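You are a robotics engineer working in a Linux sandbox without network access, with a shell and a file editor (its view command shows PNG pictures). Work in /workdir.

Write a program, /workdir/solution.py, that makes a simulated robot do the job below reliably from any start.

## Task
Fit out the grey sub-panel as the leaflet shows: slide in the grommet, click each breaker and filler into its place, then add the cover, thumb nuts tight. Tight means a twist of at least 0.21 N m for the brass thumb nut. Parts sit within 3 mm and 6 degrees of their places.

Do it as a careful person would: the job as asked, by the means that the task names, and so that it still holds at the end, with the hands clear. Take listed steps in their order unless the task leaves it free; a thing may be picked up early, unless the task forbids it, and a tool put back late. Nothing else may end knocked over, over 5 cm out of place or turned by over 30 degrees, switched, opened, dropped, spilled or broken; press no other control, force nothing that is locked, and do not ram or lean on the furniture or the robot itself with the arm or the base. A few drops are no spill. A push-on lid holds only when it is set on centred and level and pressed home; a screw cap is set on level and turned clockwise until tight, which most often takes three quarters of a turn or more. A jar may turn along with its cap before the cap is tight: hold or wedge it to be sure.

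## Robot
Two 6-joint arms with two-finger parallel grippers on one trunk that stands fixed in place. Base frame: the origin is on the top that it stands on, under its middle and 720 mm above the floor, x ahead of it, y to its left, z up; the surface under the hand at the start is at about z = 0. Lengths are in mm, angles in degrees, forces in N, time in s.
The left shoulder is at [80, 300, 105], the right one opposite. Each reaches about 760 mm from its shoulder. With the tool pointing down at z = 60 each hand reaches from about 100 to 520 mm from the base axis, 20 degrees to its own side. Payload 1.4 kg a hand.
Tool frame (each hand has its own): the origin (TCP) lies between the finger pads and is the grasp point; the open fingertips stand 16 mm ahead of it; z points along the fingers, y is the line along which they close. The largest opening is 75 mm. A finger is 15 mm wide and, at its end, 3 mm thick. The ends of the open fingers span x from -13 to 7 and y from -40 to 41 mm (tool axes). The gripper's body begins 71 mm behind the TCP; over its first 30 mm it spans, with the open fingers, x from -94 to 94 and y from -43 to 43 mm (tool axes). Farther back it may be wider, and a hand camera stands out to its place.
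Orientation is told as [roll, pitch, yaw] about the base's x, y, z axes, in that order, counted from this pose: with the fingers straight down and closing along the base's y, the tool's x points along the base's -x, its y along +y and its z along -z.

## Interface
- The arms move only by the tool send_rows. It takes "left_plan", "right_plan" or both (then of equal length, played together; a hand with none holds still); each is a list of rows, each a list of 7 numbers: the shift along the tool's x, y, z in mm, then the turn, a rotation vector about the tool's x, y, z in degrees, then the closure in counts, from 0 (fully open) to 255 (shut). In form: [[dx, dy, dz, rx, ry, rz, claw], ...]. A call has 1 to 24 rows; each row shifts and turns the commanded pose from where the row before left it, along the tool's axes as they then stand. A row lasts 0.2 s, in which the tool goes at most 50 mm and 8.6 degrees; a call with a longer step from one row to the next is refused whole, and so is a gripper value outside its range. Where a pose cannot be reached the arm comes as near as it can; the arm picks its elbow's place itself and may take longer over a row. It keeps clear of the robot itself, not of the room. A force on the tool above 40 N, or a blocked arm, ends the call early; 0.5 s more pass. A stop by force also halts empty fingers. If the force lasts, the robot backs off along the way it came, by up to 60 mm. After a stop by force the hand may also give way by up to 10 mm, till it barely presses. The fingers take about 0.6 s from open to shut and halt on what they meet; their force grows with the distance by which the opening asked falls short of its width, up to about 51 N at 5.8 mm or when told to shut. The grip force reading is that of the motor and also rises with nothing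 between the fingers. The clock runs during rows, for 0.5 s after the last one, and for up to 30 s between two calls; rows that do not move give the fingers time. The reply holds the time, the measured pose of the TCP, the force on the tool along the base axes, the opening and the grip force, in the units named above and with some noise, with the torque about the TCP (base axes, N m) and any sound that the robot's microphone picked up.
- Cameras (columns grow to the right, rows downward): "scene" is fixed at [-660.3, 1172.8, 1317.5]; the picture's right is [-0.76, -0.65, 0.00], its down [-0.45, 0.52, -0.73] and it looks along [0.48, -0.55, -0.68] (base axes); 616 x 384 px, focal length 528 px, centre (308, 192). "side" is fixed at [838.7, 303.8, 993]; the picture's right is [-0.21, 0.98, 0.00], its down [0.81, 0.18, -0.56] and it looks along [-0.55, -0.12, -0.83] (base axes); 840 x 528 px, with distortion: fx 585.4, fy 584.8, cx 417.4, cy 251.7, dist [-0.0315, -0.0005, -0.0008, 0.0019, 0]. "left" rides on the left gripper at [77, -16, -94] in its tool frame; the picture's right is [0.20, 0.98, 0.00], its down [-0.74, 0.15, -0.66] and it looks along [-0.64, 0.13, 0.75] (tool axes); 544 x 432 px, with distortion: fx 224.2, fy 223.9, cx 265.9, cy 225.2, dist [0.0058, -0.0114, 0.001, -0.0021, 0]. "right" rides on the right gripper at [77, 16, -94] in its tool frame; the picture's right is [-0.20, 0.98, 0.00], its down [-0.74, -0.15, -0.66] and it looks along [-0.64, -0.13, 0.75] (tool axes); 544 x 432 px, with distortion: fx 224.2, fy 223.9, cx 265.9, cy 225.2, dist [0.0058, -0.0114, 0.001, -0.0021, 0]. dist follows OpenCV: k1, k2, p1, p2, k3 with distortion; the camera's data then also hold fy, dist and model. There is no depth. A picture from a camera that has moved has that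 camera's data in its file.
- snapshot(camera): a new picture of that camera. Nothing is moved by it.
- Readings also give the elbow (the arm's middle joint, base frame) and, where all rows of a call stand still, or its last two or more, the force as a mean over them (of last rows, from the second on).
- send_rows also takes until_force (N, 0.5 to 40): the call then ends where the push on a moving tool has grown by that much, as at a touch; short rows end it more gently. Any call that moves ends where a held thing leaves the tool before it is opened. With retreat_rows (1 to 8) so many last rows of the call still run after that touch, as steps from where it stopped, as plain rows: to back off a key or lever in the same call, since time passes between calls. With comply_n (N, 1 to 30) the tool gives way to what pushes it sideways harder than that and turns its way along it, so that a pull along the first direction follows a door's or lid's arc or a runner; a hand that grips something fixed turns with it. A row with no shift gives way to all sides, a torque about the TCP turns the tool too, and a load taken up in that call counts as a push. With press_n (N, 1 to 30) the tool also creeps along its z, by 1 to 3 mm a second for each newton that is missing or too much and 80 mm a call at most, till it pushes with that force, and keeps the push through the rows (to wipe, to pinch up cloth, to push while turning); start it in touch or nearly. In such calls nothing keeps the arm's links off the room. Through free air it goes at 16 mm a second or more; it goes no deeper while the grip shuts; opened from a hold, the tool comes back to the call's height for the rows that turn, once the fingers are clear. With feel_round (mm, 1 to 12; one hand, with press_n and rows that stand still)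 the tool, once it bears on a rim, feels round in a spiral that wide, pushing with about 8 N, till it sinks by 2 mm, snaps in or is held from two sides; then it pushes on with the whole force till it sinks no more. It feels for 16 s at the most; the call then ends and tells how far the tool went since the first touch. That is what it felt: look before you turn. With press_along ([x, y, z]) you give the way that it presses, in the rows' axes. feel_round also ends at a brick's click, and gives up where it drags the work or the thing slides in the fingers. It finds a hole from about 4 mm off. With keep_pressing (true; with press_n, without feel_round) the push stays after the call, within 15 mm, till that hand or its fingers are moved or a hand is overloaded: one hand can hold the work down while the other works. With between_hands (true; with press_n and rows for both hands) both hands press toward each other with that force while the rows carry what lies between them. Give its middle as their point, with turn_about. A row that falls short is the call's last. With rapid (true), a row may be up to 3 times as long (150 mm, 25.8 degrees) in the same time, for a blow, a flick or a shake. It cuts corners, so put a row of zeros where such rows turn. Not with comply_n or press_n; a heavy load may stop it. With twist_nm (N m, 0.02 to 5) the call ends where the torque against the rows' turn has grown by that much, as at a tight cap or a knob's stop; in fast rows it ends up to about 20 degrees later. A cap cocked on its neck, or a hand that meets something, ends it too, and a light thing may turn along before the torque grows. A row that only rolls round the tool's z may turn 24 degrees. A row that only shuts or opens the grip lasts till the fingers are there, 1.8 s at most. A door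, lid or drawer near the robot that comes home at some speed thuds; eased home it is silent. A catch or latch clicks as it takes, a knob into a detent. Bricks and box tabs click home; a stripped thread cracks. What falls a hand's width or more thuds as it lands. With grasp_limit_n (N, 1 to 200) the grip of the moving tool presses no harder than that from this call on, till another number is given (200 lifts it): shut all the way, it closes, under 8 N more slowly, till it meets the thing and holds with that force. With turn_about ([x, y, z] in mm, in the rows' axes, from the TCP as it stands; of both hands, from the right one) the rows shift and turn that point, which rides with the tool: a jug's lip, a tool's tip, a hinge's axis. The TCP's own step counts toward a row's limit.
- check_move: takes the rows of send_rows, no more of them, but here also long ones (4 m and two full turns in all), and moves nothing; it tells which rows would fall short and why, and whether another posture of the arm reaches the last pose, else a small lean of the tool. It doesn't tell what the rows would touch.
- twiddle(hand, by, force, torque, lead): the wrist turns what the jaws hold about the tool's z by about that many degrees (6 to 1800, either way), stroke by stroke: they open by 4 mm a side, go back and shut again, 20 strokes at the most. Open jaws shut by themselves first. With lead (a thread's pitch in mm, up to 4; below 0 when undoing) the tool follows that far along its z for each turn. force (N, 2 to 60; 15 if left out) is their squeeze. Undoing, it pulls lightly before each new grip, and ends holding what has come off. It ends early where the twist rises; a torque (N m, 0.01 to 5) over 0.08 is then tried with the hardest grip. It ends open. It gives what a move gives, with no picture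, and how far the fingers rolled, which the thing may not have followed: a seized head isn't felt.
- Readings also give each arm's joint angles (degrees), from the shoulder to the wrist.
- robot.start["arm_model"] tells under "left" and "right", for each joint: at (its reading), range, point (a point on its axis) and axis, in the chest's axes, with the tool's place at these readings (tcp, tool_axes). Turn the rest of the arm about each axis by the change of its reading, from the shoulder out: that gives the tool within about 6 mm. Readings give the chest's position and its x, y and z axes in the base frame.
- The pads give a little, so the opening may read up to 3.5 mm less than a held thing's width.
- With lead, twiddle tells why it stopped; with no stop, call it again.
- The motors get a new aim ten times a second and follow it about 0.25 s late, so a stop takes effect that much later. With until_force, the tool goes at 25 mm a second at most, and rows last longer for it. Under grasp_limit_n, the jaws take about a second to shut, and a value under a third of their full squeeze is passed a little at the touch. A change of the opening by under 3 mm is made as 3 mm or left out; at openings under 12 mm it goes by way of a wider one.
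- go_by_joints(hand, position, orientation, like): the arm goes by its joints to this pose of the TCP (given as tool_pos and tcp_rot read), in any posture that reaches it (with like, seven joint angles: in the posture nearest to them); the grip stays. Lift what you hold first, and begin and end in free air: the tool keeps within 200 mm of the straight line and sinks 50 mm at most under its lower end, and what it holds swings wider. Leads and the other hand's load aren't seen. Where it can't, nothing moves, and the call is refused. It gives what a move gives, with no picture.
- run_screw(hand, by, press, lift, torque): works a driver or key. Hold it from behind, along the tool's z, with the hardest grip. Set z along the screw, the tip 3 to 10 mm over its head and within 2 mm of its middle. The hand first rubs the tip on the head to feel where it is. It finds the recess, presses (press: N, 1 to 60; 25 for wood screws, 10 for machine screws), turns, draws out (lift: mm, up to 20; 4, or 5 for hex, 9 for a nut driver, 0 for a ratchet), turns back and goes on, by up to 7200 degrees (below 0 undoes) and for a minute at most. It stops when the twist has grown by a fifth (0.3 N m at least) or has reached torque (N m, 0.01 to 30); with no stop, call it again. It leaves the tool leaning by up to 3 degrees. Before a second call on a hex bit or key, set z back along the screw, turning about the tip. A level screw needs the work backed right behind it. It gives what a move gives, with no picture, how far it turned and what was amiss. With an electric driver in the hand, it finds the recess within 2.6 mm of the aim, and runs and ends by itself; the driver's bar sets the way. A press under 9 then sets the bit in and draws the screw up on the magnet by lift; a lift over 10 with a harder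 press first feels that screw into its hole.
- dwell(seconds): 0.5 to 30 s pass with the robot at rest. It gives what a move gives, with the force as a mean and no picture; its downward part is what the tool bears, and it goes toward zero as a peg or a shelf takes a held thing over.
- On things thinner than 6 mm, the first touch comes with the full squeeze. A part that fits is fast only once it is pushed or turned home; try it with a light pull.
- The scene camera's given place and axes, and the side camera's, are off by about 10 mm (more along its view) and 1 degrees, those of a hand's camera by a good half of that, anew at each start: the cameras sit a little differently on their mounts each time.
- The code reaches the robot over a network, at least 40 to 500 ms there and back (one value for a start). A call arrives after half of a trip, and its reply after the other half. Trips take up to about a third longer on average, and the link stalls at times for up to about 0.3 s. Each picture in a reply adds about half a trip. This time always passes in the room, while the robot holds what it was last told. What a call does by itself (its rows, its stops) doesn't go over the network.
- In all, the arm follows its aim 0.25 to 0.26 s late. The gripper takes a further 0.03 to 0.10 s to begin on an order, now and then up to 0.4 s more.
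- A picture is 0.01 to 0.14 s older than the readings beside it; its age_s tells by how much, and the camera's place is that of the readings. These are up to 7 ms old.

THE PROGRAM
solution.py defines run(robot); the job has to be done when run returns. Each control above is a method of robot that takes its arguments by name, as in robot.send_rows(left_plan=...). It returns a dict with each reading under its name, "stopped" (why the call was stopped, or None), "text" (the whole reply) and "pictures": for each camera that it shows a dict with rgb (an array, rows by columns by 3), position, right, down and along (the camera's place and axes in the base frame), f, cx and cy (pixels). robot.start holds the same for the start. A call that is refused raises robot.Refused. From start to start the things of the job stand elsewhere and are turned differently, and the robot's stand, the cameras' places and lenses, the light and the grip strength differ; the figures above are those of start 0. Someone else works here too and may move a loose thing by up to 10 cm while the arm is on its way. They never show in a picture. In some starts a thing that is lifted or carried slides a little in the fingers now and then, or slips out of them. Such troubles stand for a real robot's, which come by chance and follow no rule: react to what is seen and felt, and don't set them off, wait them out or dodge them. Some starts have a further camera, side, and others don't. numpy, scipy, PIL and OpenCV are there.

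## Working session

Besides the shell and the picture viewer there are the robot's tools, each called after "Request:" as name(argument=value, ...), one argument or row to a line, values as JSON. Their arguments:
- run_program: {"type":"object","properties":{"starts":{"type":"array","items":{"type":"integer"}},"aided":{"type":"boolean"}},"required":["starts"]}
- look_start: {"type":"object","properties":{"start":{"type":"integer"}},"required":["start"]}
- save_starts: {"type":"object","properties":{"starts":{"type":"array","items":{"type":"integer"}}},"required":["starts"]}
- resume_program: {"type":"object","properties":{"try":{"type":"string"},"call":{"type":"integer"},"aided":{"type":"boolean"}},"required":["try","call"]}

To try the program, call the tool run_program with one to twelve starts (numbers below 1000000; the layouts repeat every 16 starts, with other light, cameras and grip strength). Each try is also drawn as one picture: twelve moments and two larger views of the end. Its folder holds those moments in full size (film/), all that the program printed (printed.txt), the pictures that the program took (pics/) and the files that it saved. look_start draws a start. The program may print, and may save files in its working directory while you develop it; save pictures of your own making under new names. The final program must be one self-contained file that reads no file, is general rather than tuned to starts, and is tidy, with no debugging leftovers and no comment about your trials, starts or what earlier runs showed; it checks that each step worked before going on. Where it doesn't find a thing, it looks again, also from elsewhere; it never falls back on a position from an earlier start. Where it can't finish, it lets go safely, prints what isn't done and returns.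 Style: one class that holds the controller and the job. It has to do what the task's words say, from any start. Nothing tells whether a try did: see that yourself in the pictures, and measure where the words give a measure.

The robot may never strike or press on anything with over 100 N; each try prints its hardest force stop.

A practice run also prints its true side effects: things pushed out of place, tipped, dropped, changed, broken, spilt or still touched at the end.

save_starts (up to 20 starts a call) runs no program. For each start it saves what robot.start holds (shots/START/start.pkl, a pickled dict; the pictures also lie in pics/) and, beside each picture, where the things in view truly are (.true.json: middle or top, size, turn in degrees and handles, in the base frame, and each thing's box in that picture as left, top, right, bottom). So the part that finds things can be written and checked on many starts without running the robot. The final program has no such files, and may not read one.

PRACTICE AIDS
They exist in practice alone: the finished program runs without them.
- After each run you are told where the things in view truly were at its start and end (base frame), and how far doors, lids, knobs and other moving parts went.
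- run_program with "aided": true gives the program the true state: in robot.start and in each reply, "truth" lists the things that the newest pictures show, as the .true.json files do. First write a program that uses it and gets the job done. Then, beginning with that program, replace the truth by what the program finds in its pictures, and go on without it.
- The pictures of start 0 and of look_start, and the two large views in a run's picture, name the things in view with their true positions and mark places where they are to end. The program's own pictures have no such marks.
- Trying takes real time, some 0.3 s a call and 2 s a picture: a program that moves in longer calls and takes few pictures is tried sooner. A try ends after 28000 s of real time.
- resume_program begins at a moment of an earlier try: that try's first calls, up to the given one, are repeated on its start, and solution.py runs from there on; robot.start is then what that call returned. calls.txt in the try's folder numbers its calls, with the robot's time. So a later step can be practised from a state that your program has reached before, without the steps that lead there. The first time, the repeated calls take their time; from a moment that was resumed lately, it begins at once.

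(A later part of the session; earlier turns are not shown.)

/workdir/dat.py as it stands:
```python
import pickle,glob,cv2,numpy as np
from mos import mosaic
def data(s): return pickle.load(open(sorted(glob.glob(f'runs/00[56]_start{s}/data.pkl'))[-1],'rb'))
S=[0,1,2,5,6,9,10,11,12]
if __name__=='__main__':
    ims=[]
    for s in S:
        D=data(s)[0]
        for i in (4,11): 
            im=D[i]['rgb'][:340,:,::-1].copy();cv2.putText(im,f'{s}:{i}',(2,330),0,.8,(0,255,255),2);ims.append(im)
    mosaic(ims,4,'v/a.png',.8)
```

```bash
cd /workdir; cat src/b_shapes.py; cat dev.py
```

```text
# The hands, told for the right one; the left one is its mirror image in y.
OPEN_WIDTH = 75.0
FINGER_OUTLINES = {
    -1: ((5.9, -23.1, -70.9), (5.6, -23.4, -47.7), (5.6, -8.1, -10.8), (5.5, -5.5, 4.3), (5.7, -3.1, 16.3),
         (5.8, 0.3, 14.5), (-7.2, -0.4, 15.3), (-53.5, -2.3, -38.8)),
    1: ((-63.4, 2.6, -47.6), (-9.3, -1.0, 10.6), (4.8, -0.6, 16.5), (6.0, 1.9, 15.9), (5.7, 4.7, 1.3),
        (6.2, 6.6, -11.5), (5.8, 24.4, -53.5), (6.6, 23.7, -61.5), (-17.5, 16.7, -66.0)),
}


def claw_for(width):
    return int(round(np.clip(255 * (1 - width / OPEN_WIDTH), 0, 255)))


def camera_pose(picture):
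    pose = shift(*picture["position"])
    pose[:3, :3] = Rotation.from_matrix(np.transpose([picture[axis] for axis in ("right", "down", "along")])).as_matrix()
    return pose


def arm_spheres(side):
    """Rows of link, x, y, z, radius and finger (-1, 1, or 0 for none) that cover an arm with its hand shut."""
    rows = [(1, 0, 0, z, 48, 0) for z in (165, 215, 264)]
    rows += [(2, x, 0, 60, 48, 0) for x in (50, 115, 180, 245)] + [(3, x, 0, -74, 51, 0) for x in (0, 64)]
    rows += [(6, -44, 0, -125, 42, 0)]
    rows += [(6, x, y, -84, 13, 0) for x in (-83, -57, -31, -5) for y in (-32, -11, 11, 32)]
    rows += [(6, x, y - 16 * side, z, 14, 0) for x, z in ((88, -91), (96, -104), (70, -110)) for y in (-11, 11)]
    rows += [(6, 30, -8 * side, -115, 16, 0)] + [(6, -88, y, -61, 12.3, 0) for y in (-46, -23, 0, 23, 46)]
    for z in (14.5, 9, 3, -4, -11, -22, -35, -48, -62):
        radius = np.interp(z, (-48, -11, 4, 16), (11.5, 4, 2.7, 1.5))
        edge = np.interp(z, (-48, 16), (-62, -6))
        for sign in (-1, 1):
            rows += [(6, x, sign * radius, z, radius, sign) for x in np.linspace(edge + radius, 6 - radius, 3)]
            rows += [(6, x, 0, z, 0, sign) for x in (edge, 6) if z > -40]
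    return np.array(rows)


# Colours come in clouds: brightness against the table's (as a logarithm), redness, greenness, and their spreads.
CLOUDS = {
    "wood": [(0.2, 0.17, 0.01, 0.11, 0.05, 0.014), (0.05, 0.28, 0.01, 0.14, 0.06, 0.014), (-0.15, 0.35, 0.01, 0.18, 0.06, 0.015),
             (-0.5, 0.32, 0.01, 0.3, 0.055, 0.017)],
    "dark": [(-0.42, -0.03, -0.01, 0.3, 0.05, 0.014), (-0.15, 0.03, 0.005, 0.2, 0.05, 0.015), (-1.45, 0.13, -0.01, 0.35, 0.11, 0.02)],
    "sheen": [(0.22, 0.03, 0.005, 0.14, 0.035, 0.012)],
    "shade": [(-0.25, 0.06, 0.003, 0.22, 0.03, 0.01)],
    "light": [(0.46, -0.06, 0, 0.17, 0.06, 0.014)],
    "glare": [(0.55, 0.07, 0.015, 0.15, 0.04, 0.014)],
    "yellow": [(0.42, 0.2, 0.04, 0.15, 0.07, 0.018), (0.25, 0.43, 0.1, 0.24, 0.1, 0.03), (-0.3, 0.85, 0.19, 0.5, 0.13, 0.06)],
    "red": [(0.08, 0.4, -0.2, 0.25, 0.13, 0.05), (-0.5, 1.0, -0.46, 0.45, 0.25, 0.13)],
    "green": [(0.1, -0.15, 0.28, 0.25, 0.07, 0.1), (-0.6, -0.2, 0.58, 0.5, 0.16, 0.18)],
    "blue": [(0.2, -0.48, -0.06, 0.23, 0.13, 0.02), (-0.5, -0.75, -0.09, 0.45, 0.22, 0.03)],
}

# The things are made of boxes. Each material has its clouds and its usual colour on a top and on a side.
MATERIALS = {
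    "wood": ("wood", (0.52, 0.40, 0.28)),
    "steel": ("light glare sheen shade dark", (0.56, 0.57, 0.58), (0.38, 0.41, 0.43)),
    "floor": ("light glare sheen shade dark", (0.36, 0.39, 0.41)),
    "base": ("dark shade sheen", (0.20, 0.20, 0.21), (0.08, 0.08, 0.08)),
    "copper": ("wood dark shade glare yellow red", (0.90, 0.60, 0.42), (0.22, 0.12, 0.08)),
    "stud": ("light glare sheen shade dark", (0.75, 0.75, 0.75), (0.50, 0.52, 0.53)),
    "body": ("dark shade sheen", (0.17, 0.17, 0.18)),
    "blue": ("blue", (0.20, 0.36, 0.70)),
    "yellow": ("yellow glare", (0.77, 0.57, 0.14)),
    "red": ("red", (0.68, 0.13, 0.12)),
    "green": ("green", (0.18, 0.48, 0.23)),
    "white": ("light glare sheen shade", (0.74, 0.73, 0.70)),
    "plate": ("light glare sheen shade", (0.60, 0.61, 0.62)),
    "paper": ("light glare sheen shade dark yellow red green blue", (0.74, 0.73, 0.70)),
    "rubber": ("dark shade sheen", (0.12, 0.12, 0.13)),
    "brass": ("yellow glare light", (0.62, 0.43, 0.10)),
    "other": (" ".join(CLOUDS), (0, 0, 0)),
}
NUMBER = {name: number for number, name in enumerate(MATERIALS)}


def shape(boxes):
    """Boxes (material, x range, y range, z range[, pose]) as arrays, with points along their edges."""
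    boxes = [(*box, np.eye(4))[:5] for box in boxes]
    spans = np.array([box[1:4] for box in boxes], float)
    frames = np.array([box[4] for box in boxes]) @ shift(*spans.mean(-1).T)
    half = np.ptp(spans, axis=-1) / 2
    corners = carry(frames, half[:, None] * list(itertools.product((-1, 1), repeat=3))).reshape(-1, 3)
    middle = (corners.min(0) + corners.max(0)) / 2
    radius = norm(corners - middle).max()
    edges = [np.zeros((0, 6))]
    for box, frame, size in zip(boxes, frames, half):
        for axis in np.flatnonzero(size > 1.9) if box[0] != "other" else ():
            count = max(1, int(2 * size[axis] / np.clip(radius / 25, 2.5, 8)))
            spots = np.roll(np.transpose(grid((2 * np.arange(count) + 1) / count - 1, (-1, 1), (-1, 1))), axis, 1)
            edges.append(np.c_[carry(frame, spots * size), np.tile(frame[:3, axis], (len(spots), 1))])
    edges = np.vstack(edges)
    spans = zip(corners.min(0), corners.max(0))
    lattice = np.transpose(grid(*(np.linspace(low, high, min(int((high - low) / 22) + 2, 12)) for low, high in spans)))
    return Record(boxes=boxes, frames=frames, half=half, material=np.array([NUMBER[box[0]] for box in boxes]), edges=edges,
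                  corners=corners, middle=middle, radius=radius, footprint=lattice,
                  landmarks=corners[:8][np.argsort(corners[:8, Z])[:4]],
                  hull=np.r_[corners[::len(corners) // 50 + 1], edges[::len(edges) // 60 + 1, :3]])


def placed(pose, boxes):
    return [(*box[:4], pose @ box[4]) for box in boxes]


def about(half, centre=0.0):
    return centre - half, centre + half


def disc(material, radius, height, sides):
    chord = about(radius * np.tan(np.pi / sides))
    return [(material, about(radius), chord, height, turn(Z, 360 * i / sides)) for i in range(sides // 2)]


WALL_BESIDE_PANEL = 690.0
SIGHT = 350.0
BACK_OFF = 45.0
LIFT = 35.0
PITCH = 25.4
ROW_X = 45.0
SEAT_Z = 14.0
RIM_Z = 55.6
STUD_Y = 103.0
STUD_TOP = 76.6
THREAD_PITCH = 1.0
THREAD_TURN = 2160.0
TIGHT = 0.36
NOTCH = (-106.5, 0.0, 25.6)


def panel_boxes():
    """The panel's x points away from its notch."""
    boxes = [("floor", about(105), about(122), (0, 3)), ("steel", (105, 108), about(125), (0, RIM_Z)),
             ("steel", (-108, -105), about(18), (0, NOTCH[Z])), ("base", about(81.6), about(81.6), (3, SEAT_Z)),
             ("copper", about(8), about(78), (SEAT_Z, 15.8))]
    for s in (-1, 1):
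        boxes += [("steel", about(105), about(1.5, s * 123.5), (0, RIM_Z)),
                  ("steel", (-108, -105), (s * 18, s * 125), (0, RIM_Z)),
                  ("steel", about(11.7), (s * 125, s * 146.8), (0, 2.5)),
                  ("stud", about(5.1), about(5.1, s * STUD_Y), (3, 54.7)),
                  ("stud", about(2.3), about(2.3, s * STUD_Y), (54.7, STUD_TOP))]
        boxes += [("base", about(1.8, s * x), about(78), (SEAT_Z, 20.2)) for x in (13.2, 76.8)]
        boxes += [("base", about(81.6), (s * 78, s * 81.6), (SEAT_Z, 20.2))]
        boxes += [("copper", about(12, s * ROW_X), about(1.22, (i - 2.5) * PITCH), (SEAT_Z, 21.5)) for i in range(6)]
    return boxes


def breaker_boxes(colour, poles):
    """A breaker stands on its z = 0, with its length along x."""
    half = poles * PITCH / 2 - 0.4
    boxes = [("body", about(29), about(half), (0, 40)), (colour, about(18), about(half), (40, 54))]
    return boxes + ([("rubber", about(3.25), about(half - 6.2), (54, 61))] if colour != "white" else [])


def cover_boxes():
    """The cover's axes are the panel's when it is on."""
    sheet = (0, 2.5)
    boxes = [("plate", about(25), about(78), sheet), ("rubber", about(6.25), about(30), (sheet[1], 26))]
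    for s in (-1, 1):
        boxes += [("plate", (s * 65, s * 108), about(125), sheet), ("plate", about(65), (s * 78, s * 125), sheet)]
    return boxes


POLES = {"green": 2, "red": 2, "blue": 1, "yellow": 1, "white": 1}
SHAPES = {
    **{colour: shape(breaker_boxes(colour, poles)) for colour, poles in POLES.items()},
    "panel": shape(panel_boxes()),
    "cover": shape(cover_boxes()),
    "grommet": shape([("rubber", about(2.2), about(17.8), (3.5, 33.5))]
                     + [("rubber", (s * 2.2, s * 7), about(21.4), (0, 33.5)) for s in (-1, 1)]),
    "nut": shape(disc("brass", 13.4, (6.5, 18), 16) + disc("brass", 6.5, (0, 6.5), 6)),
    "leaflet": shape([("paper", (0, 3), about(210), (0, 301), shift(z=3) @ turn(Y, 30))]),
}


# The ways in which each kind can rest, and whether they are usual.
UPRIGHT, ON_SIDE, ON_END, UPSIDE_DOWN = np.eye(4), turn(X, 90), turn(Y, 90), turn(X, 180)
TUMBLES = {**{colour: [(UPRIGHT, 1), (ON_SIDE, 1), (ON_END, 0)] for colour in POLES},
           "white": [(UPRIGHT, 1), (ON_SIDE, 1), (ON_END, 0), (UPSIDE_DOWN, 0)], "grommet": [(UPRIGHT, 1)],
           "nut": [(UPRIGHT, 1), (ON_SIDE, 0), (UPSIDE_DOWN, 0)], "cover": [(UPRIGHT, 1)], "leaflet": [(UPRIGHT, 1)]}


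def resting(kind, tumble):
    """The pose in which a thing, so tumbled, rests on the table over the origin."""
    corners = carry(tumble, SHAPES[kind].corners)
    low, high = corners.min(0), corners.max(0)
    return shift(*-(low + high)[:2] / 2, -low[Z]) @ tumble


def is_flat(pose):
    return np.abs(pose[Z, :3]).max() > 0.9999


def flattened(pose):
    """The pose, turned to lie flat on a face if it is within 20 degrees of that."""
    up = np.round(0.53 * pose[Z, :3])
    return nudge(pose, (0, 0, 0, *np.degrees(Rotation.align_vectors((0, 0, 1), pose[:3, :3] @ up)[0].as_rotvec()))) if up.any() else pose


def askew(kind, poses):
    """For each pose: 0 in a usual way of resting, 1 in an unusual one, else 2."""
    misfits = [(np.minimum(norm(poses[:, Z, :3] - tumble[Z, :3]), norm(poses[:, Z, :3] * (-1, -1, 1) - tumble[Z, :3])), usual)
               for tumble, usual in TUMBLES[kind]]
    return np.min([np.where(misfit < 0.01, 1 - usual, 2) for misfit, usual in misfits], 0)


def grasps(frame, width, yaws, tilts, fitting_tilt=-1, aside=0, depth=6):
    """Grasps from above whose fingertips reach so deep past the frame's origin; at yaw 0 they close along its y."""
    return [Record(tool=frame @ turn(Z, yaw) @ DOWN @ shift(aside) @ turn(Y, tilt) @ shift(z=depth - 16), width=width,
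                   opening=min(width + 22, OPEN_WIDTH), tilt=abs(tilt), fits=abs(tilt) <= fitting_tilt, cost=aside / 4)
            for yaw in yaws for tilt in sorted({*tilts, *np.negative(tilts)})]


def breaker_grasps(colour, poles):
    height = SHAPES[colour].corners[:, Z].max()
    return (grasps(shift(z=26), 58, (90, 270), (0, 8, 16, 30, 60, 75, 90, 105, 120, 135), 16)
            + grasps(shift(z=30), 58, (90, 270), (37, 42, 45, 48, 53))
            + grasps(shift(z=31), 58, (90, 270), (0, 8, 16), 16, aside=12.3 * poles - 8.3)
            + grasps(shift(z=26), poles * PITCH - 0.8, (0, 180), (0, 20, 45, 70, 90, 110))
            + grasps(shift(z=height / 2) @ turn(X, 90), height, (0, 180), (0, 20, 40, 140, 160, 180)))


GRASPS = {
    **{colour: breaker_grasps(colour, poles) for colour, poles in POLES.items()},
    "grommet": grasps(shift(z=21), 14, (90, 270), (0, 10, 20, 32, 44), 10)
    + grasps(shift(z=24), 14, (90, 270), (20, 35), 35) + grasps(shift(z=19), 43, (0, 180), (0, 20, 45))
    + grasps(shift(z=24), 43, (0, 180), (41, 43, 45), depth=0) + grasps(shift(z=17), 43, (0, 180), (60, 75, 90, 105, 120), depth=1),
    "cover": grasps(shift(z=14.5), 12.5, (90, 270), (0, 10, 20, 30, 40), 40),
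    "nut": grasps(shift(z=11), 28, range(0, 360, 30), (0,), 0) + grasps(shift(z=13), 28, range(0, 360, 30), (20, 35, 45))
    + grasps(shift(z=9), 28, range(0, 360, 30), (135,)),
}


def spare_grasps(thing, random):
    """Random grasps from above by any two opposite faces, for a thing that lies in a tight spot or askew."""
    form, holds = thing.shape, []
    solid = np.concatenate([carry(frame, np.transpose(grid(*(np.linspace(-size, size, int(size / 1.5) + 2) for size in half))))
                            for frame, half in zip(form.frames, form.half)])
    origins = random.choice(solid[norm(solid - form.middle) < 45], 9000)
    closings = random.choice(np.array([np.eye(4), turn(Z, 90), turn(X, 90)]), len(origins))
    tools = random.choice(form.frames, len(origins)) @ closings @ turn(Y, random.uniform(0, 360, len(origins)))
    tools[:, :3, 3] = origins
    tools = tools @ turn(Z, random.choice((0, 180), len(origins))) @ shift(z=-10)
    for tool in tools[(thing.pose @ tools)[:, Z, Z] < -0.65][:1000]:
        points = carry(inverse(tool), solid)
        x, y, z = points.T
        between = (z < 15) & (x < 5) & (x > np.interp(z, (-48, 16), (-62, -6)))
        low, high = y[between].min(initial=0), y[between].max(initial=0)
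        pads = [points[between & (z > -8) & (np.abs(y - face) < 0.5), ::2] for face in (low, high)]
        if 6 < high - low < 66 and min(map(len, pads)) > 5 and z[(np.abs(x) < 94) & (np.abs(y) < 62)].min() > -45:
            patch = (np.minimum(pads[0].max(0), pads[1].max(0)) - np.maximum(pads[0].min(0), pads[1].min(0))).min()
            margin = min(random.choice((9, 14, 22)), OPEN_WIDTH - high + low)
            holds += [Record(tool=tool @ shift(y=(low + high) / 2), width=high - low, opening=high - low + margin, tilt=0,
                             fits=False, cost=30 / max(patch, 1) + 20 / margin)] * int(patch > 4)
    return holds


def row_of_places(x, colours):
    """The places of a row, from the panel's left; each is entered a little aside from the one before."""
    ends = np.cumsum([POLES[colour] for colour in colours])
    return [Record(kind=colour, pose=shift(x, (3 - end + POLES[colour] / 2) * PITCH, SEAT_Z),
                   lift=72, level=11, entered=5.2, home=2, aside=-5 * (end > POLES[colour])) for colour, end in zip(colours, ends)]


# What the leaflet shows, in its order. A part comes in from the height lift, is aimed at the height level
# is in below the height entered, and home below the height home.
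PLACES = [Record(kind="grommet", pose=shift(*NOTCH) @ shift(z=-3.5), lift=50, level=37, entered=24, home=6, aside=0),
          *row_of_places(ROW_X, ("green", "yellow", "blue", "yellow", "white")),
          *row_of_places(-ROW_X, ("blue", "white", "yellow", "blue", "red")),
          Record(kind="cover", pose=shift(z=RIM_Z), lift=45, level=25, entered=5, home=3, aside=0),
          *(Record(kind="nut", pose=shift(0, y, RIM_Z + 2.5), lift=40, level=22, entered=11, home=11, aside=0)
            for y in (STUD_Y, -STUD_Y))]
INVENTORY = [place.kind for place in PLACES] + ["leaflet"]


def gaps(points, frames, half):
    """The distance from each point to the nearest of the boxes; below zero inside one."""
    back, parts = inverse(frames).transpose(1, 0, 2)[:3], []
    for part in np.array_split(points, 1 + len(points) * len(half) // BATCH):
        beyond = np.abs(back[..., :3] @ part.T + back[..., 3:]) - half.T[..., None]
        parts.append((np.sqrt((beyond.clip(0) ** 2).sum(0)) + beyond.max(0).clip(None, 0)).min(0))
    return np.concatenate(parts)


def centred(grip, nominal):
    """A thing's pose in the tool's frame once the fingers have shut on it: they centre and square it."""
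    _, _, _, _, tilt, _ = twist_between(nominal, grip)
    pivot = carry(grip @ inverse(nominal), np.zeros((1, 3)))[0]
    return shift(pivot[X], 0, pivot[Z]) @ turn(Y, tilt) @ nominal


def room_around(points, radii, things):
    """How far each of the spheres is from the nearest of the things, up to 40 mm."""
    room, radii = np.full(points.shape[:-1], 40.0), np.broadcast_to(radii, points.shape[:-1])
    low, high = points - (radii + 40)[..., None], points + (radii + 40)[..., None]
    for thing in things:
        corners = carry(thing.pose, thing.shape.corners)
        near = np.ones(room.shape, bool)
        for axis in (Z, Y, X):
            near &= (low[..., axis] < corners[:, axis].max()) & (high[..., axis] > corners[:, axis].min())
        if near.any():
            distances = gaps(points[near], thing.pose @ thing.shape.frames, thing.shape.half) - radii[near]
            room[near] = np.minimum(room[near], distances)
    return room


def cheapest_chain(costs, is_goal, step_cost=6):
    """The cheapest way from pose 0 to a goal in up to four moves, as (grasp, pose) pairs, with its cost.

    costs[pose, grasp] is paid at both ends of a move."""
    values, choices = np.where(is_goal, 0, np.inf), []
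    for _ in range(4):
        arrivals = costs + values[:, None]
        departures = costs + arrivals.min(0) + step_cost
        choices.append((departures.argmin(1), arrivals.argmin(0)))
        values = np.where(is_goal, 0, departures.min(1))
    steps, pose = [], 0
    for grasp_at, pose_by in reversed(choices):
        if not is_goal[pose]:
            steps.append((grasp_at[pose], pose_by[grasp_at[pose]]))
            pose = steps[-1][1]
    return values[0], steps


def gather(things):
    """The boxes of several things, in the base frame."""
    return Record(frames=np.concatenate([thing.pose @ thing.shape.frames for thing in things]),
                  half=np.concatenate([thing.shape.half for thing in things]),
                  material=np.concatenate([thing.shape.material for thing in things]))


def cast(eyes, rays, boxes):
    """For each ray, from one eye or its own: how far along it the first box lies, its material and how level the face is."""
    if len(rays) * len(boxes.half) > 2 * BATCH:
        parts = np.array_split(np.arange(len(rays)), len(rays) * len(boxes.half) // BATCH + 1)
        results = [cast(eyes[part] if eyes.ndim > 1 else eyes, rays[part], boxes) for part in parts]
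        return [np.concatenate(result) for result in zip(*results)]
    back = inverse(boxes.frames).transpose(1, 0, 2)[:3].astype(np.float32)
    start = back[..., :3] @ np.float32(eyes).reshape(-1, 3).T + back[..., 3:]
    slope = 1 / (back[..., :3] @ np.float32(rays).T + 1e-12)
    middle, spread = -start * slope, np.float32(boxes.half.T[..., None]) * np.abs(slope)
    entries = middle - spread
    entry = entries.max(0)
    entry[(entry > (middle + spread).min(0)) | (entry < 0)] = np.inf
    box, ray = entry.argmin(0), np.arange(len(rays))
    hit = np.isfinite(entry[box, ray])
    level = np.where(hit, boxes.frames[box, Z, entries[:, box, ray].argmax(0)] ** 2, 1)
    return entry[box, ray], np.where(hit, boxes.material[box], NUMBER["wood"]), level
import glob,pickle,time,sys
from dat import *
exec(''.join(open(f).read() for f in sorted(glob.glob('src/[a-y]_*.py'))))
np.set_printoptions(precision=2,suppress=True,linewidth=200)
def fake(D):
    st=dict(D[0]['read']);st['pictures']={'left':D[0],'right':D[1]};return Record(start=st)
def drawfit(view,fits,s=1.0,text='',rows=350):
    im=cv2.resize((255*np.clip(view.rgb[:,:,::-1],0,1)**.8).astype(np.uint8),None,fx=s,fy=s,interpolation=cv2.INTER_CUBIC)
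    for u,ok in fits:
        for p,w in zip(u,ok): cv2.circle(im,tuple((((p+.5)*s-.5)*16).astype(int).tolist()),12,(0,255,0) if w else (0,0,255),-1,cv2.LINE_AA,4)
    im=im[:int(rows*s)].copy();cv2.putText(im,text,(2,im.shape[0]-6),0,.6,(0,255,255),2);return im
def dots(view,fit): return edge_pixels(view,fit.edges,fit.pose)[1],fit.agrees
from truth import truth
KIND={'blue':'blue','yellow':'yellow','red':'red','green':'green','white':'white','black':'grommet','grey':'cover','brass':'nut','leaflet':'leaflet'}
def true_things(s):
    out=[]
    for t in truth(s%16):
        k=KIND.get(t['name'].split()[0])
        if not k: continue
        x,y,z=t['centre'];a=t['yaw']
        if k in POLES and t['tilt']>45: T=shift(x,y,POLES[k]*PITCH/2-.4)@turn(Z,a+180*(k=='white'))@turn(Y,90)@turn(Z,90)@shift(z=-SHAPES[k].middle[2])
        elif k=='leaflet': T=shift(x,y)@turn(Z,a+90)@shift(-96.5)
        else: T=shift(x,y)@turn(Z,a+90*(k in('cover','grommet')))
        out.append((k,T))
    return out
def calibrate(s,verbose=False):
    D=data(s)[0];J=PanelFitter(fake(D));out=[];ab=J.absorb
    def absorb(view,thing,fit,floor):
        if thing and thing.kind=='panel':
            w=twist_between(thing.pose,fit.pose);out.append('%s%.1f/%.1f'%(view.arm.name[0],norm(w[:3]),norm(w[3:])))
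        ab(view,thing,fit,floor)
    J.absorb=absorb
    for i,d in enumerate(D):
        J.read(d['read']);arm=J.arms[d['hand']=='left'];v=J.view_of(arm,d)
        ok=arm.panel_looks>=2 and J.track(v,J.panel) or J.seek_panel(v)
        arm.panel_looks+=ok
    J.absorb=ab
    if verbose: print(s,' '.join(out));print('  ',J.panel.pose[:2,3],J.arms[0].errors[:6],J.arms[1].errors[:6],np.sqrt(np.diag(J.covariance))[:6])
    return J,D
import zlib
def looks(run): return sorted(int(f.split('/')[-1][:-4]) for f in glob.glob(f'runs/{run}/lk/*.pkl'))
def state(run,n,kind='ck'):
    J=PanelFitter.__new__(PanelFitter);J.__dict__.update(pickle.load(open(f'runs/{run}/ck/{n}.pkl','rb')));return refresh(J)
def refresh(J):
    if not hasattr(J,"robot"): J.robot=Record()
    J.robot.check_move=lambda **k:{"text":""}
    for t in J.things+[a.load for a in J.arms if a.load]: t.__dict__.setdefault('stray',False)
    J.losses=[(k,shift(*p) if p.ndim==1 else p) for k,p in J.__dict__.get('losses',[])]
    for t in J.things+[a.load for a in J.arms if a.load]:
        if len(t.votes)!=len(CLOUD_ROWS): t.votes=1.*(CLOUD_NAMES==t.kind)+(t.kind=='white')*(CLOUD_NAMES=='light')
    for a in J.arms: a.spheres=arm_spheres(a.side)
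    return J
def prelook(run,n):
    pre,name,pic,tr=pickle.loads(zlib.decompress(open(f'runs/{run}/lk/{n}.pkl','rb').read()));J=PanelFitter.__new__(PanelFitter);J.__dict__.update(pickle.loads(pre))
    J.robot=Record(snapshot=lambda camera:{'pictures':{name:pic}});J.truth=tr;return refresh(J),J.arms[name=='left'],pic
def crop(v,c,text='',z=3,h=100,fits=()):
    im=drawfit(v,fits,z,rows=432);im=cv2.copyMakeBorder(im,h,h,h,h,0);c=(np.array(c)*z).astype(int).clip(0,(544*z,432*z))+h;im=im[c[1]-h:c[1]+h,c[0]-h:c[0]+h].copy()
    for i,t in enumerate(text.split('\n')): cv2.putText(im,t,(2,12+13*i),0,.42,(0,255,255))
    return im
```

```bash
cd /workdir; cat src/i_handle.py; grep -n "FIXTURES" src/*.py | head; sed -n 1,30p src/c_sight.py; grep -n "flips" src/*.py
```

```text
    # Taking and leaving things.

    def check_load(self, arm):
        """Raise if what the hand held is gone."""
        if arm.load and arm.width < arm.load.width - 7:
            thing, arm.load = arm.load, None
            self.doubt(thing)
            raise RuntimeError(f"the {thing.kind} has slipped out of the fingers")

    def measure_load(self, view):
        """Measure how the held thing lies in the fingers. It is trusted to lie as it did unless it has clearly slid."""
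        arm, thing = view.arm, view.arm.load
        tool = self.tool(arm)
        lever = np.eye(6)
        lever[:3, 3:] = np.radians(np.cross(np.eye(3), thing.grip[:3, 3])).T
        lever = np.kron(np.eye(2), tool[:3, :3]) @ lever
        firm, loose = (lever @ np.diag(np.square((slide, 0.4, slide, 0.4, swing, 0.4))) @ lever.T
                       for slide, swing in ((0.15, 0.1), (5, 8)))
        fit, edges = self.fit(view, thing, thing.pose, thing.pose, firm, 3), seen_edges(view, thing, thing.pose, [])
        if not fit:
            return False
        for start in (thing.pose, rough_align(view, edges, thing.pose, loose, (5, 3.5, 2.5, 2), self.random)):
            slid = self.fit(view, thing, start, thing.pose, loose)
            if slid and slid.share > fit.share + 0.12:
                fit = slid
        if fit.share > 0.45:
            thing.pose, thing.grip = fit.pose, inverse(tool) @ fit.pose
        return fit.share > 0.45

    def take(self, move):
        """Grip a thing, after a last look at it, and lift it."""
        arm, thing, hold = move.arm, move.thing, move.hold
        thing.failures.append(move.choice)
        self.engage(arm)
        self.travel(arm, self.eased(arm, thing.pose @ hold.tool @ shift(z=-BACK_OFF))[0], hold.opening)
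        self.look(arm)
        if thing.misses or not any(other is thing for other in self.things):
            raise RuntimeError(f"the {thing.kind} is not where it was")
        self.glide(arm, thing.pose @ hold.tool @ shift(z=-BACK_OFF + 8))
        if self.glide(arm, thing.pose @ hold.tool @ shift(z=-3), until_force=20)["stopped"]:
            self.doubt(thing)
            raise RuntimeError(f"the fingers have met something at the {thing.kind}")
        self.track(self.glance(arm), thing)
        if self.settle(arm, thing.pose @ hold.tool, 1.2, 4) > 5:
            raise RuntimeError(f"the fingers do not get to the {thing.kind}")
        self.set_fingers(arm, 0)
        if not -5 < arm.width - hold.width < 2.5:
            self.doubt(thing)
            self.set_fingers(arm, hold.opening)
            raise RuntimeError(f"the fingers do not hold the {thing.kind} as they should")
        thing.width, thing.grip = arm.width, centred(inverse(self.tool(arm)) @ thing.pose, inverse(hold.tool))
        self.forget(thing)
        arm.load = thing
        self.glide(arm, shift(z=LIFT) @ self.tool(arm))

    def tool_for(self, arm, pose):
        """The tool's pose that brings its load to this one."""
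        return pose @ inverse(arm.load.grip)

    def bring(self, arm, pose, lift):
        """Carry the load to a place above a pose, and look how it lies in the fingers there."""
        above = self.eased(arm, shift(z=lift) @ self.tool_for(arm, pose))[0]
        if np.isnan(above).any():
            raise RuntimeError(f"the {arm.name} arm cannot reach")
        self.travel(arm, above)
        self.measure_load(self.look(arm))

    def check_room(self, arm, pose):
        """Raise if the load has slid so that the hand can't leave it at this pose."""
        joints = self.joints_for(arm, self.tool_for(arm, pose)[None])
        if self.slack(arm, joints)[0] < -1 or self.clearance(arm, joints, arm.width + 6, self.obstacles(None))[0] < -2:
            raise RuntimeError(f"the {arm.load.kind} lies badly in the fingers")

    def press(self, arm, force, count, steps=0):
        """Push straight down for some rows, which shift and turn by the steps along the base's axes."""
        self.move_by(arm, np.zeros((count, 6)) + steps, press_n=force, press_along=[*map(float, -self.tool(arm)[Z, :3])])

    def let_go(self, arm, opening):
        """Open the fingers and draw them back."""
        self.relax(arm)
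        arm.load = None
        self.set_fingers(arm, opening)
        self.glide(arm, self.tool(arm) @ shift(z=-BACK_OFF))

    def set_down(self, move):
        """Leave the load on the table, and find it there again."""
        arm, kind = move.arm, move.arm.load.kind
        self.bring(arm, move.pose, LIFT)
        self.check_room(arm, shift(z=3) @ move.pose)
        if self.glide(arm, shift(z=8) @ self.tool_for(arm, move.pose), until_force=15)["stopped"]:
            self.look(arm)
            raise RuntimeError(f"the {kind} has met something on its way down")
        self.settle(arm, shift(z=4) @ self.tool_for(arm, move.pose), 2, 2)
        self.press(arm, 3, 4)
        x, y, _, _, _, yaw = twist_between(move.pose, arm.load.pose)
        thing = self.add(arm, kind, nudge(move.pose, (x, y, 0, 0, 0, yaw)), (3, 3, 3))
        thing.sightings, thing.votes = 2, arm.load.votes
        self.let_go(arm, move.hold.opening)
        if not is_flat(thing.pose):
            self.doubt(thing)
        self.look(arm)

    def shove(self, move):
        """Push a thing along the table with the shut fingertips."""
        arm, thing, before = move.arm, move.thing, move.thing.pose[:3, 3]
        thing.failures = []
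        self.engage(arm)
        self.travel(arm, self.joints_for(arm, move.start @ shift(z=-BACK_OFF)), 0)
        self.look(arm)
        if thing.misses:
            raise RuntimeError(f"the {thing.kind} is not where it was")
        correction = shift(*thing.pose[:3, 3] - before)
        self.glide(arm, correction @ move.start @ shift(z=-BACK_OFF + 8))
        if not self.glide(arm, correction @ move.start @ shift(z=-3), until_force=15)["stopped"]:
            self.settle(arm, correction @ move.start, 2, 2)
            self.glide(arm, correction @ move.end, until_force=15)
            thing.pose = shift(*(self.tool(arm) - move.end)[:2, 3]) @ move.pose
        self.covariance[thing.states, thing.states] += np.square((10, 10, 15))
        self.doubt(thing)
        self.glide(arm, self.tool(arm) @ shift(z=-BACK_OFF))
src/c_sight.py:220:FIXTURES = Record(kind="fixtures", pose=np.eye(4), shape=shape(
src/e_look.py:18:        return [FIXTURES] + [Record(shape=shape([box]), pose=np.eye(4)) for box in boxes]
src/e_look.py:28:        others = [FIXTURES]
src/f_move.py:43:        if self.clearance(arm, stations, OPEN_WIDTH, [FIXTURES], floor=-np.inf).min() > 38:
src/f_move.py:144:                feet = self.clearance(arm, joints[good], OPEN_WIDTH, [FIXTURES], floor=-np.inf)


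# Pictures are read as brightness, red against blue and green against both.
OPPONENTS = np.array([[1 / 3, 1 / 3, 1 / 3], [0.7, 0, -0.7], [-0.4, 0.8, -0.4]], np.float32)
TINTS = np.array([(tints[0], tints[-1]) for _, *tints in MATERIALS.values()]) @ OPPONENTS.T
CLOUD_ROWS = np.concatenate(list(CLOUDS.values()), dtype=np.float32)
CLOUD_NAMES = np.array([name for name, rows in CLOUDS.items() for _ in rows])
CLOUD_MATERIALS = np.array([[name in material[0].split() for material in MATERIALS.values()] for name in CLOUD_NAMES], np.float32)


def project(lens, points):
    """The pixels at which points, told in the camera's frame, show."""
    depth = np.maximum(points[..., Z], 1.0)
    x, y = np.clip(points[..., X] / depth, -4, 4), np.clip(points[..., Y] / depth, -4, 4)
    k1, k2, p1, p2, _ = lens["dist"]
    r2 = np.minimum(x * x + y * y, 3)
    gain = 1 + r2 * (k1 + r2 * k2)
    return np.stack([lens["f"] * (x * gain + 2 * p1 * x * y + p2 * (r2 + 2 * x * x)) + lens["cx"],
                     lens["fy"] * (y * gain + p1 * (r2 + 2 * y * y) + 2 * p2 * x * y) + lens["cy"]], -1)


def pixels_of(view, points):
    return project(view.lens, carry(inverse(view.camera), points))


def rays_of(view, pixels):
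    """The directions, in the base frame, in which the pixels look."""
    lens = view.lens
    rays = np.c_[(pixels - (lens["cx"], lens["cy"])) / lens["f"], np.ones(len(pixels))]
    rays[:, :2] += (pixels - project(lens, rays)) / lens["f"]
src/c_stray.py:146:        flips = random.choice(np.array([np.eye(4), turn(X, 180), turn(Y, 180)]), len(twists), p=(0.7, 0.15, 0.15))
src/c_stray.py:147:        trials = np.array([np.r_[[pose], nudge(pose, twists) @ flips] for pose in poses[best]])
```

```bash
cd /workdir; cat ev.sh; bash ev.sh 032_start134 1000 1900 200 | head -60; echo; bash ev.sh 032_start140 600 760 200
```

```text
grep "ERR\|TAKE\|SHOVE\|STRAY\|DROP\|leant on\|entered\|Error" runs/$1/log.txt | sed 's/\[[0-9, ]*\] truth/ truth/; s/  */ /g; s/\. / /g; s/\.\]/]/g' | cut -c1-${4:-170} | sed -n "${2:-1},${3:-999}p"
```

```bash
cd /workdir; sed -n 215,224p src/c_sight.py; sed -n 128,149p src/c_stray.py; bash ev.sh 032_start134 1 999 150 | grep -n -B2 -A3 "no way" | head -50; echo; bash ev.sh 032_start140 1 999 150 | grep -n -B2 -A3 "no way" | head -40
```

```text
                           }.get(thing.kind, ((0.45, 0.21, 0.75), (0.45, 0.21, 0.55), (1.0, 1.0)))
    return Record(**dict(zip(("share", "support", "showing"), later if thing.sightings else first)), floor=floor)


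# The robot's own mast and the feet of its arms.
FIXTURES = Record(kind="fixtures", pose=np.eye(4), shape=shape(
    [("other", about(50), about(50), (0, 90)), ("other", (-160, 30), about(30), (90, 900))]
    + [("other", (24, 100), about(102, side * SHOULDER_Y), (0, 8)) for side in (-1, 1)]
    + [box for side in (-1, 1) for radius, height in ((38, (8, 62)), (52, (62, 145)))
       for box in placed(shift(60, side * SHOULDER_Y), disc("other", radius, height, 6))]))
    return np.r_[[last], poses]


def stray_pose(clues, kind, last, reach, things, random):
    """The pose in which a thing, lying among the others near its last pose, best explains the clues; and their weights there."""
    form, surface = SHAPES[kind], skin(SHAPES[kind])
    scale = np.repeat((form.radius**0.5 / 6, 15 / form.radius**0.5), 3)
    trials = stray_trials(clues, kind, surface, last, reach, random)[:, None]
    for keep, step in ((200, 5), (100, 4), (60, 3), (40, 3), (30, 2), (20, 2), (12, 1.5), (8, 1), (4, 1), (2, 0.7), (1, 0.4), (1, 0)):
        parts = np.array_split(trials.reshape(-1, 4, 4), 1 + trials.size // 8000)
        scores = np.concatenate([(1, 2, 0) @ weigh(clues, surface, part, step < 1.5) for part in parts]).reshape(len(trials), -1)
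        scores -= (norm(trials[..., :2, 3] - last[:2, 3]) / 120) ** 2
        best = np.argsort(-scores.max(1))[:4 * keep]
        poses, scores = trials[best, scores[best].argmax(1)], scores[best].max(1)
        points = carry(poses @ shift(*-form.middle), form.hull)
        gap = np.minimum(room_around(points, 0, things), points[..., Z]).min(1)
        best = np.argsort((np.abs(gap) - 3 - 2 * step).clip(0) - scores)[:keep]
        twists = random.normal(size=(min(2400 // keep, 200), 6)) * scale * step
        flips = random.choice(np.array([np.eye(4), turn(X, 180), turn(Y, 180)]), len(twists), p=(0.7, 0.15, 0.15))
        trials = np.array([np.r_[[pose], nudge(pose, twists) @ flips] for pose in poses[best]])
    colour, edges, showing = weigh(clues, surface, trials[0, :1], True)[:, 0]
    return Record(pose=trials[0, 0] @ shift(*-form.middle), colour=colour, edges=edges, showing=showing, gap=gap[best[0]])
46-TAKE yellow173 left tilt 45 w 58 at [ 190 -202 12 90 0 -170] -> [180 240 0 0 0 -7] last False cost 19
47-TAKE yellow174 left tilt 0 w 58 at [181 236 0 0 0 -6] -> [248 57 14 0 0 1] last True cost 8
48:ERR no way is found to bring a blue to its place 
49:ERR no way is found to bring a blue to its place 
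50-TAKE blue15 right tilt 0 w 58 at [ 53 -154 12 90 -0 93] -> [ 204 -195 12 90 0 -154] last False cost 35
51-ERR the right arm is held up 
52:ERR no way is found to bring a blue to its place 
53:ERR no way is found to bring a blue to its place 
54-TAKE blue15 right tilt 0 w 36 at [ 53 -154 12 90 -0 93] -> [ 219 -229 12 90 0 -139] last False cost 36
55-TAKE blue175 right tilt 90 w 58 at [ 219 -231 12 90 0 -139] -> [ 241 -201 12 90 0 -109] last False cost 28
56-TAKE blue176 right tilt 45 w 58 at [ 240 -201 12 90 0 -108] -> [ 135 -153 0 0 0 -98] last False cost 19

30-TAKE white76 right tilt 45 w 58 at [ 253 -564 12 90 0 157] -> [ 272 -426 0 0 0 128] last False cost 25
31-TAKE white77 right tilt 16 w 58 at [ 273 -426 0 0 0 128] -> [ 246 -126 14 0 0 179] last True cost 15
32:ERR no way is found to bring a yellow to its place 
33:ERR no way is found to bring a yellow to its place 
34:ERR no way is found to bring a yellow to its place 
35:ERR no way is found to bring a yellow to its place 
36:ERR no way is found to bring a yellow to its place 
37-SHOVE yellow11 right at [ 139 -242 12 90 -0 170] -> [ 140 -167 12 90 -0 170] room 3.0
38-TAKE yellow11 right tilt 180 w 61 at [ 140 -167 12 90 0 -179] -> [ 87 117 12 90 0 79] last False cost 35
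39-TAKE yellow78 right tilt 45 w 58 at [ 86 116 12 90 0 78] -> [ 123 100 0 0 0 -114] last False cost 24
```

```bash
cd /workdir; for r in 030_start102 030_start108 031_start118 031_start124; do echo $r; bash ev.sh $r 1 999 130 | grep -n "no way\|SHOVE\|held up\|\[ *[0-9][0-9] -1[0-9][0-9] \|\[ 1[0-9][0-9] -2[0-9][0-9] 12 90 -\?0 1[67]"; done; grep -n "check_move\|def " devbase.py | head -50; ls runs/032_start134 runs/032_start140
```

```text
030_start102
25:SHOVE blue21 right at [ 53 -154 12 90 -0 93] -> [ 92 -131 12 90 -0 93] room 6.3
26:TAKE blue68 left tilt 90 w 58 at [ 67 -136 12 90 0 95] -> [ 188 -164 12 90 0 -87] last False cost 27
27:ERR the left arm is held up 
030_start108
25:SHOVE yellow20 right at [ 139 -242 12 90 -0 170] -> [ 140 -167 12 90 -0 170] room 3.6
031_start118
45:SHOVE blue25 right at [ 54 -154 12 90 -0 93] -> [ 99 -153 12 90 -0 93] room 5.0
46:SHOVE blue178 right at [ 53 -154 12 90 0 93] -> [ 97 -141 12 90 0 93] room 8.3
47:SHOVE blue179 right at [ 54 -154 12 90 0 93] -> [ 97 -141 12 90 0 93] room 5.8
48:TAKE blue180 right tilt 0 w 36 at [ 54 -153 12 90 0 93] -> [ 103 -153 12 90 0 166] last False cost 37
74:ERR no way is found to bring a cover to its place 
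031_start124
35:SHOVE yellow20 left at [ 139 -242 12 90 -0 170] -> [ 112 -135 12 90 -0 170] room 3.6
70: STRAY= [ 23 -173 123] tilt 89 colour 0.4 edges -0.0 showing 1.0 gap -4.3 [ 13 -181 123 -89 -1 -49]
8:def log(*a): print(*a,file=LOG,flush=True)
10:    def __init__(s,r,n=0): s.r=r;s.n=n;s.start=r.start;s.last=None;s.truth=None;s.Refused=r.Refused;s.t=0
11:    def __getattr__(s,name):
13:        def g(**k):
15:            if name=='check_move': log('  #%d check'%s.n,rep['text'][:150])
23:def pose6(T): return np.r_[T[:3,3],Rotation.from_matrix(T[:3,:3]).as_euler('xyz',degrees=True)].round()
28:    def blob(s): return pickle.dumps({k:v for k,v in s.__dict__.items() if k not in SKIP})
29:    def checkpoint(s,name):
31:    def fit(s,view,thing,*a,**k):
35:    def track(s,view,thing):
39:    def flush(s):
47:    def send(s,*a,**k): s.flush();return super().send(*a,**k)
48:    def glance(s,arm):
51:    def measure_load(s,view):
54:    def take(s,m):
56:    def shove(s,m):
58:    def glide(s,arm,tool,*a,**k):
60:    def advance(s,place):
67:    def tidy_hand(s,arm):
71:    def screw_down(s,arm,place):
73:    def check_place(s,arm,thing,pose):
77:    def seek_stray(s,kind,last,views):
81:def stray_pose(clues,kind,*a):
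83:def begin(robot,state=None,n=0):
90:def _wrap(name):
92:    def g(s,arm,*a,**k):
runs/032_start134:
calls.txt
ck
film
film.png
lk
log.txt
ov
pics
printed.txt
solution.py

runs/032_start140:
calls.txt
ck
film
film.png
lk
log.txt
ov
pics
printed.txt
solution.py
```

```bash
cd /workdir; grep "check " runs/032_start134/log.txt | cut -c1-200 | sed 's/#[0-9]* //' | sed 's/[0-9]\+/N/g' | sed 's/\(N, \)\+/N, /g' | sort | uniq -c | sort -rn | head -20; grep "check " runs/032_start134/log.txt | sed -n '100,106p'; sed -n 1100,1103p runs/032_start134/calls.txt | cut -c1-300; cat src/a_geom.py | sed -n 60,120p
```

```text
    204   check every row is in reach
    192   check right hand would fall short: row N, N (row N: the arm would meet the robot's body; short by N.N mm and N.N degrees; no clear posture reaches th
    139   check right hand would fall short: row N, N (row N: the arm would meet the robot's body; short by N.N mm and N.N degrees; no clear posture reaches the l
    139   check left hand would fall short: row N, N (row N: the arm would meet the robot's body; short by N.N mm and N.N degrees; no clear posture reaches the la
    104   check right hand would fall short: row N, N (row N: the arm would meet the robot's body; short by N.N mm and N.N degrees; no clear posture reaches t
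     33   check right hand would fall short: row N (row N: the arm would meet the robot's body; short by N.N mm and N.N degrees; another posture of the arm reaches
     24   check left hand would fall short: row N (row N: the arm would meet the robot's body; short by N.N mm and N.N degrees; no clear posture reaches the last p
     19   check right hand would fall short: row N (row N: the arm would meet the robot's body; short by N.N mm and N.N degrees; no clear posture reaches the last 
     18   check right hand would fall short: row N, N (row N: the arm would meet the robot's body; short by N.N mm and N.N degrees; no clear posture reach
     15   check right hand would fall short: row N, N (row N: the arm would meet the robot's body; short by N.N mm and N.N degrees; no clear posture reache
     13   check left hand would fall short: row N (row N: the arm would meet the other arm; short by N.N mm and N.N degrees; another posture of the arm reaches the
      9   check right hand would fall short: row N (row N: the arm would meet the robot's body; short by N.N mm and N.N degrees; another posture of the arm reaches 
      9   check left hand would fall short: row N, N (row N: the arm would meet the other arm; short by N.N mm and N.N degrees; no clear posture reach
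      9   check left hand would fall short: row N (row N: the arm would meet the robot's body; short by N.N mm and N.N degrees; another posture of the arm reaches 
      8   check right hand would fall short: row N, N (row N: the arm would meet the robot's body; short by N.N mm and N.N deg
      8   check left hand would fall short: row N, N (row N: the arm would meet the robot's body; short by N.N mm and N.N degrees; no clear posture reaches the
      7   check right hand would fall short: row N, N (row N: the arm would meet the robot's body; short by N.N mm and N.N degrees; no clear posture reac
      7   check right hand would fall short: row N, N (row N: the arm would meet the robot's body; short by N.N mm and N.N degrees; another posture of the arm rea
      7   check left hand would fall short: row N, N (row N: the arm would meet the other arm; short by N.N mm and N.N degrees; no clear posture r
      7   check left hand would fall short: row N (row N: the arm would meet the robot's body; short by N.N mm and N.N degrees; another posture of the arm reaches t
  #617 check right hand would fall short: row 15, 16 (row 15: the arm would meet the robot's body; short by 43.0 mm and 0.0 degrees; no clear posture reaches the l
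  #618 check right hand would fall short: row 15, 16 (row 15: the arm would meet the robot's body; short by 46.0 mm and 0.0 degrees; no clear posture reaches the l
  #619 check every row is in reach
  #620 check right hand would fall short: row 16 (row 16: the arm would meet the robot's body; short by 24.0 mm and 0.0 degrees; another posture of the arm reaches
  #621 check left hand would fall short: row 10, 11, 12, 13, 14, 15, 16 (row 10: the arm would meet the other arm; short by 26.0 mm and 3.0 degrees; no clear postu
  #622 check left hand would fall short: row 10, 11, 12, 13, 14, 15, 16 (row 10: the arm would meet the other arm; short by 8.0 mm and 1.0 degrees; no clear postur
  #623 check left hand would fall short: row 10, 11, 12, 13, 14, 15, 16 (row 10: the arm would meet the other arm; short by 31.0 mm and 3.0 degrees; no clear postu
1100 1948.3 s check_move
1101 1948.9 s check_move
1102 1949.3 s check_move
1103 1949.7 s check_move
def norm(vectors):
    return np.linalg.norm(vectors, axis=-1)


def grid(*axes):
    """Every combination of the values, one array for each axis."""
    return [a.ravel() for a in np.meshgrid(*axes, indexing="ij")]


# The arms: six turning joints, each after a fixed step from the one before.
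DOWN = turn(Y, 180)
JOINT_AXES = (Z, Y, Y, Y, X, Z)
JOINT_STEPS = shift(*np.transpose([(60, 0, 105), (20, 0, 0), (0, 0, 264), (245, 0, 60), (0, 0, -74), (0, 0, 0)]))
WRIST_TO_TOOL = DOWN @ shift(44, 0, 166.3)
JOINT_LOW = np.array([-144, -84, -68, -170, -84, -114])
JOINT_HIGH = np.array([144, 110, 81, -4.5, 84, 114])
SHOULDER_Y = 300

# An arm's errors, by their spread: for each joint an offset, a gain, a sag under the hand's weight
# and play; then the shift of the hand on the wrist, and the shift and turn of its camera.
ARM_ERRORS = np.array([3, 3, 3, 3, 3, 3,
                       0.1, 0.25, 0.15, 0.15, 0.1, 0.1,
                       0.01, 0.07, 0.04, 0.8, 1.3, 0.1,
                       0.13, 0.07, 0.09, 0.12, 0.15, 0.08,
                       0.8, 0.8, 0.8, 5, 5, 5, 0.5, 0.5, 0.5])
TRUNK_ERRORS = np.array([4, 0.15, 1.2])  # Its height, roll and pitch over the table.
JOINT_ERRORS, PLAY, HAND_ERROR, MOUNT_ERROR = slice(0, 24), slice(18, 24), slice(24, 27), slice(27, 33)


def chain(side, joints):
    """The frames of the six links and of the tool; side is 1 on the left, -1 on the right."""
    frame, frames = shift(y=side * SHOULDER_Y), []
    for i, axis in enumerate(JOINT_AXES):
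        frame = frame @ JOINT_STEPS[i] @ turn(axis, joints[..., i])
        frames.append(frame)
    return np.stack(frames + [frame @ WRIST_TO_TOOL], -3)


def solve_joints(side, tool):
    """The joint angles for tool poses; NaN where the arm is too short."""
    wrist = shift(-60, -side * SHOULDER_Y, -105) @ tool @ inverse(WRIST_TO_TOOL)
    swing = np.arctan2(wrist[..., Y, 3], wrist[..., X, 3])
    wrist = turn(Z, -np.degrees(swing)) @ wrist
    pitch = np.arctan2(wrist[..., X, Z], wrist[..., Z, Z])
    roll = -np.arcsin(np.clip(wrist[..., Y, Z], -1, 1))
    spin = np.arctan2(wrist[..., Y, X], wrist[..., Y, Y])
    out, up = wrist[..., X, 3] - 20 + 74 * np.sin(pitch), wrist[..., Z, 3] + 74 * np.cos(pitch)
    upper, fore, span = 264, np.hypot(245, 60), np.hypot(out, up)
    with np.errstate(invalid="ignore"):
        lean = np.arctan2(out, up) - np.arccos((upper**2 + span**2 - fore**2) / (2 * upper * span))
        bend = np.arctan2(245, -60) - np.arccos((upper**2 + fore**2 - span**2) / (2 * upper * fore))
    return np.degrees(np.stack([swing, lean, bend, pitch - lean - bend, roll, spin], -1))


def error_terms(side, joints):
    """What each joint's offset, gain, sag and play is multiplied by at these joint angles."""
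    links = chain(side, joints)
    levers = carry(links[..., 6, :, :], np.array([[-40.0, 0, -110]])) - links[..., :6, :3, 3]
    axes = np.stack([links[..., i, :3, axis] for i, axis in enumerate(JOINT_AXES)], -2)
    ones = np.ones_like(joints)
    return np.stack([ones, np.radians(joints), np.cross(axes, levers)[..., Z] / -100, ones], -2)
```

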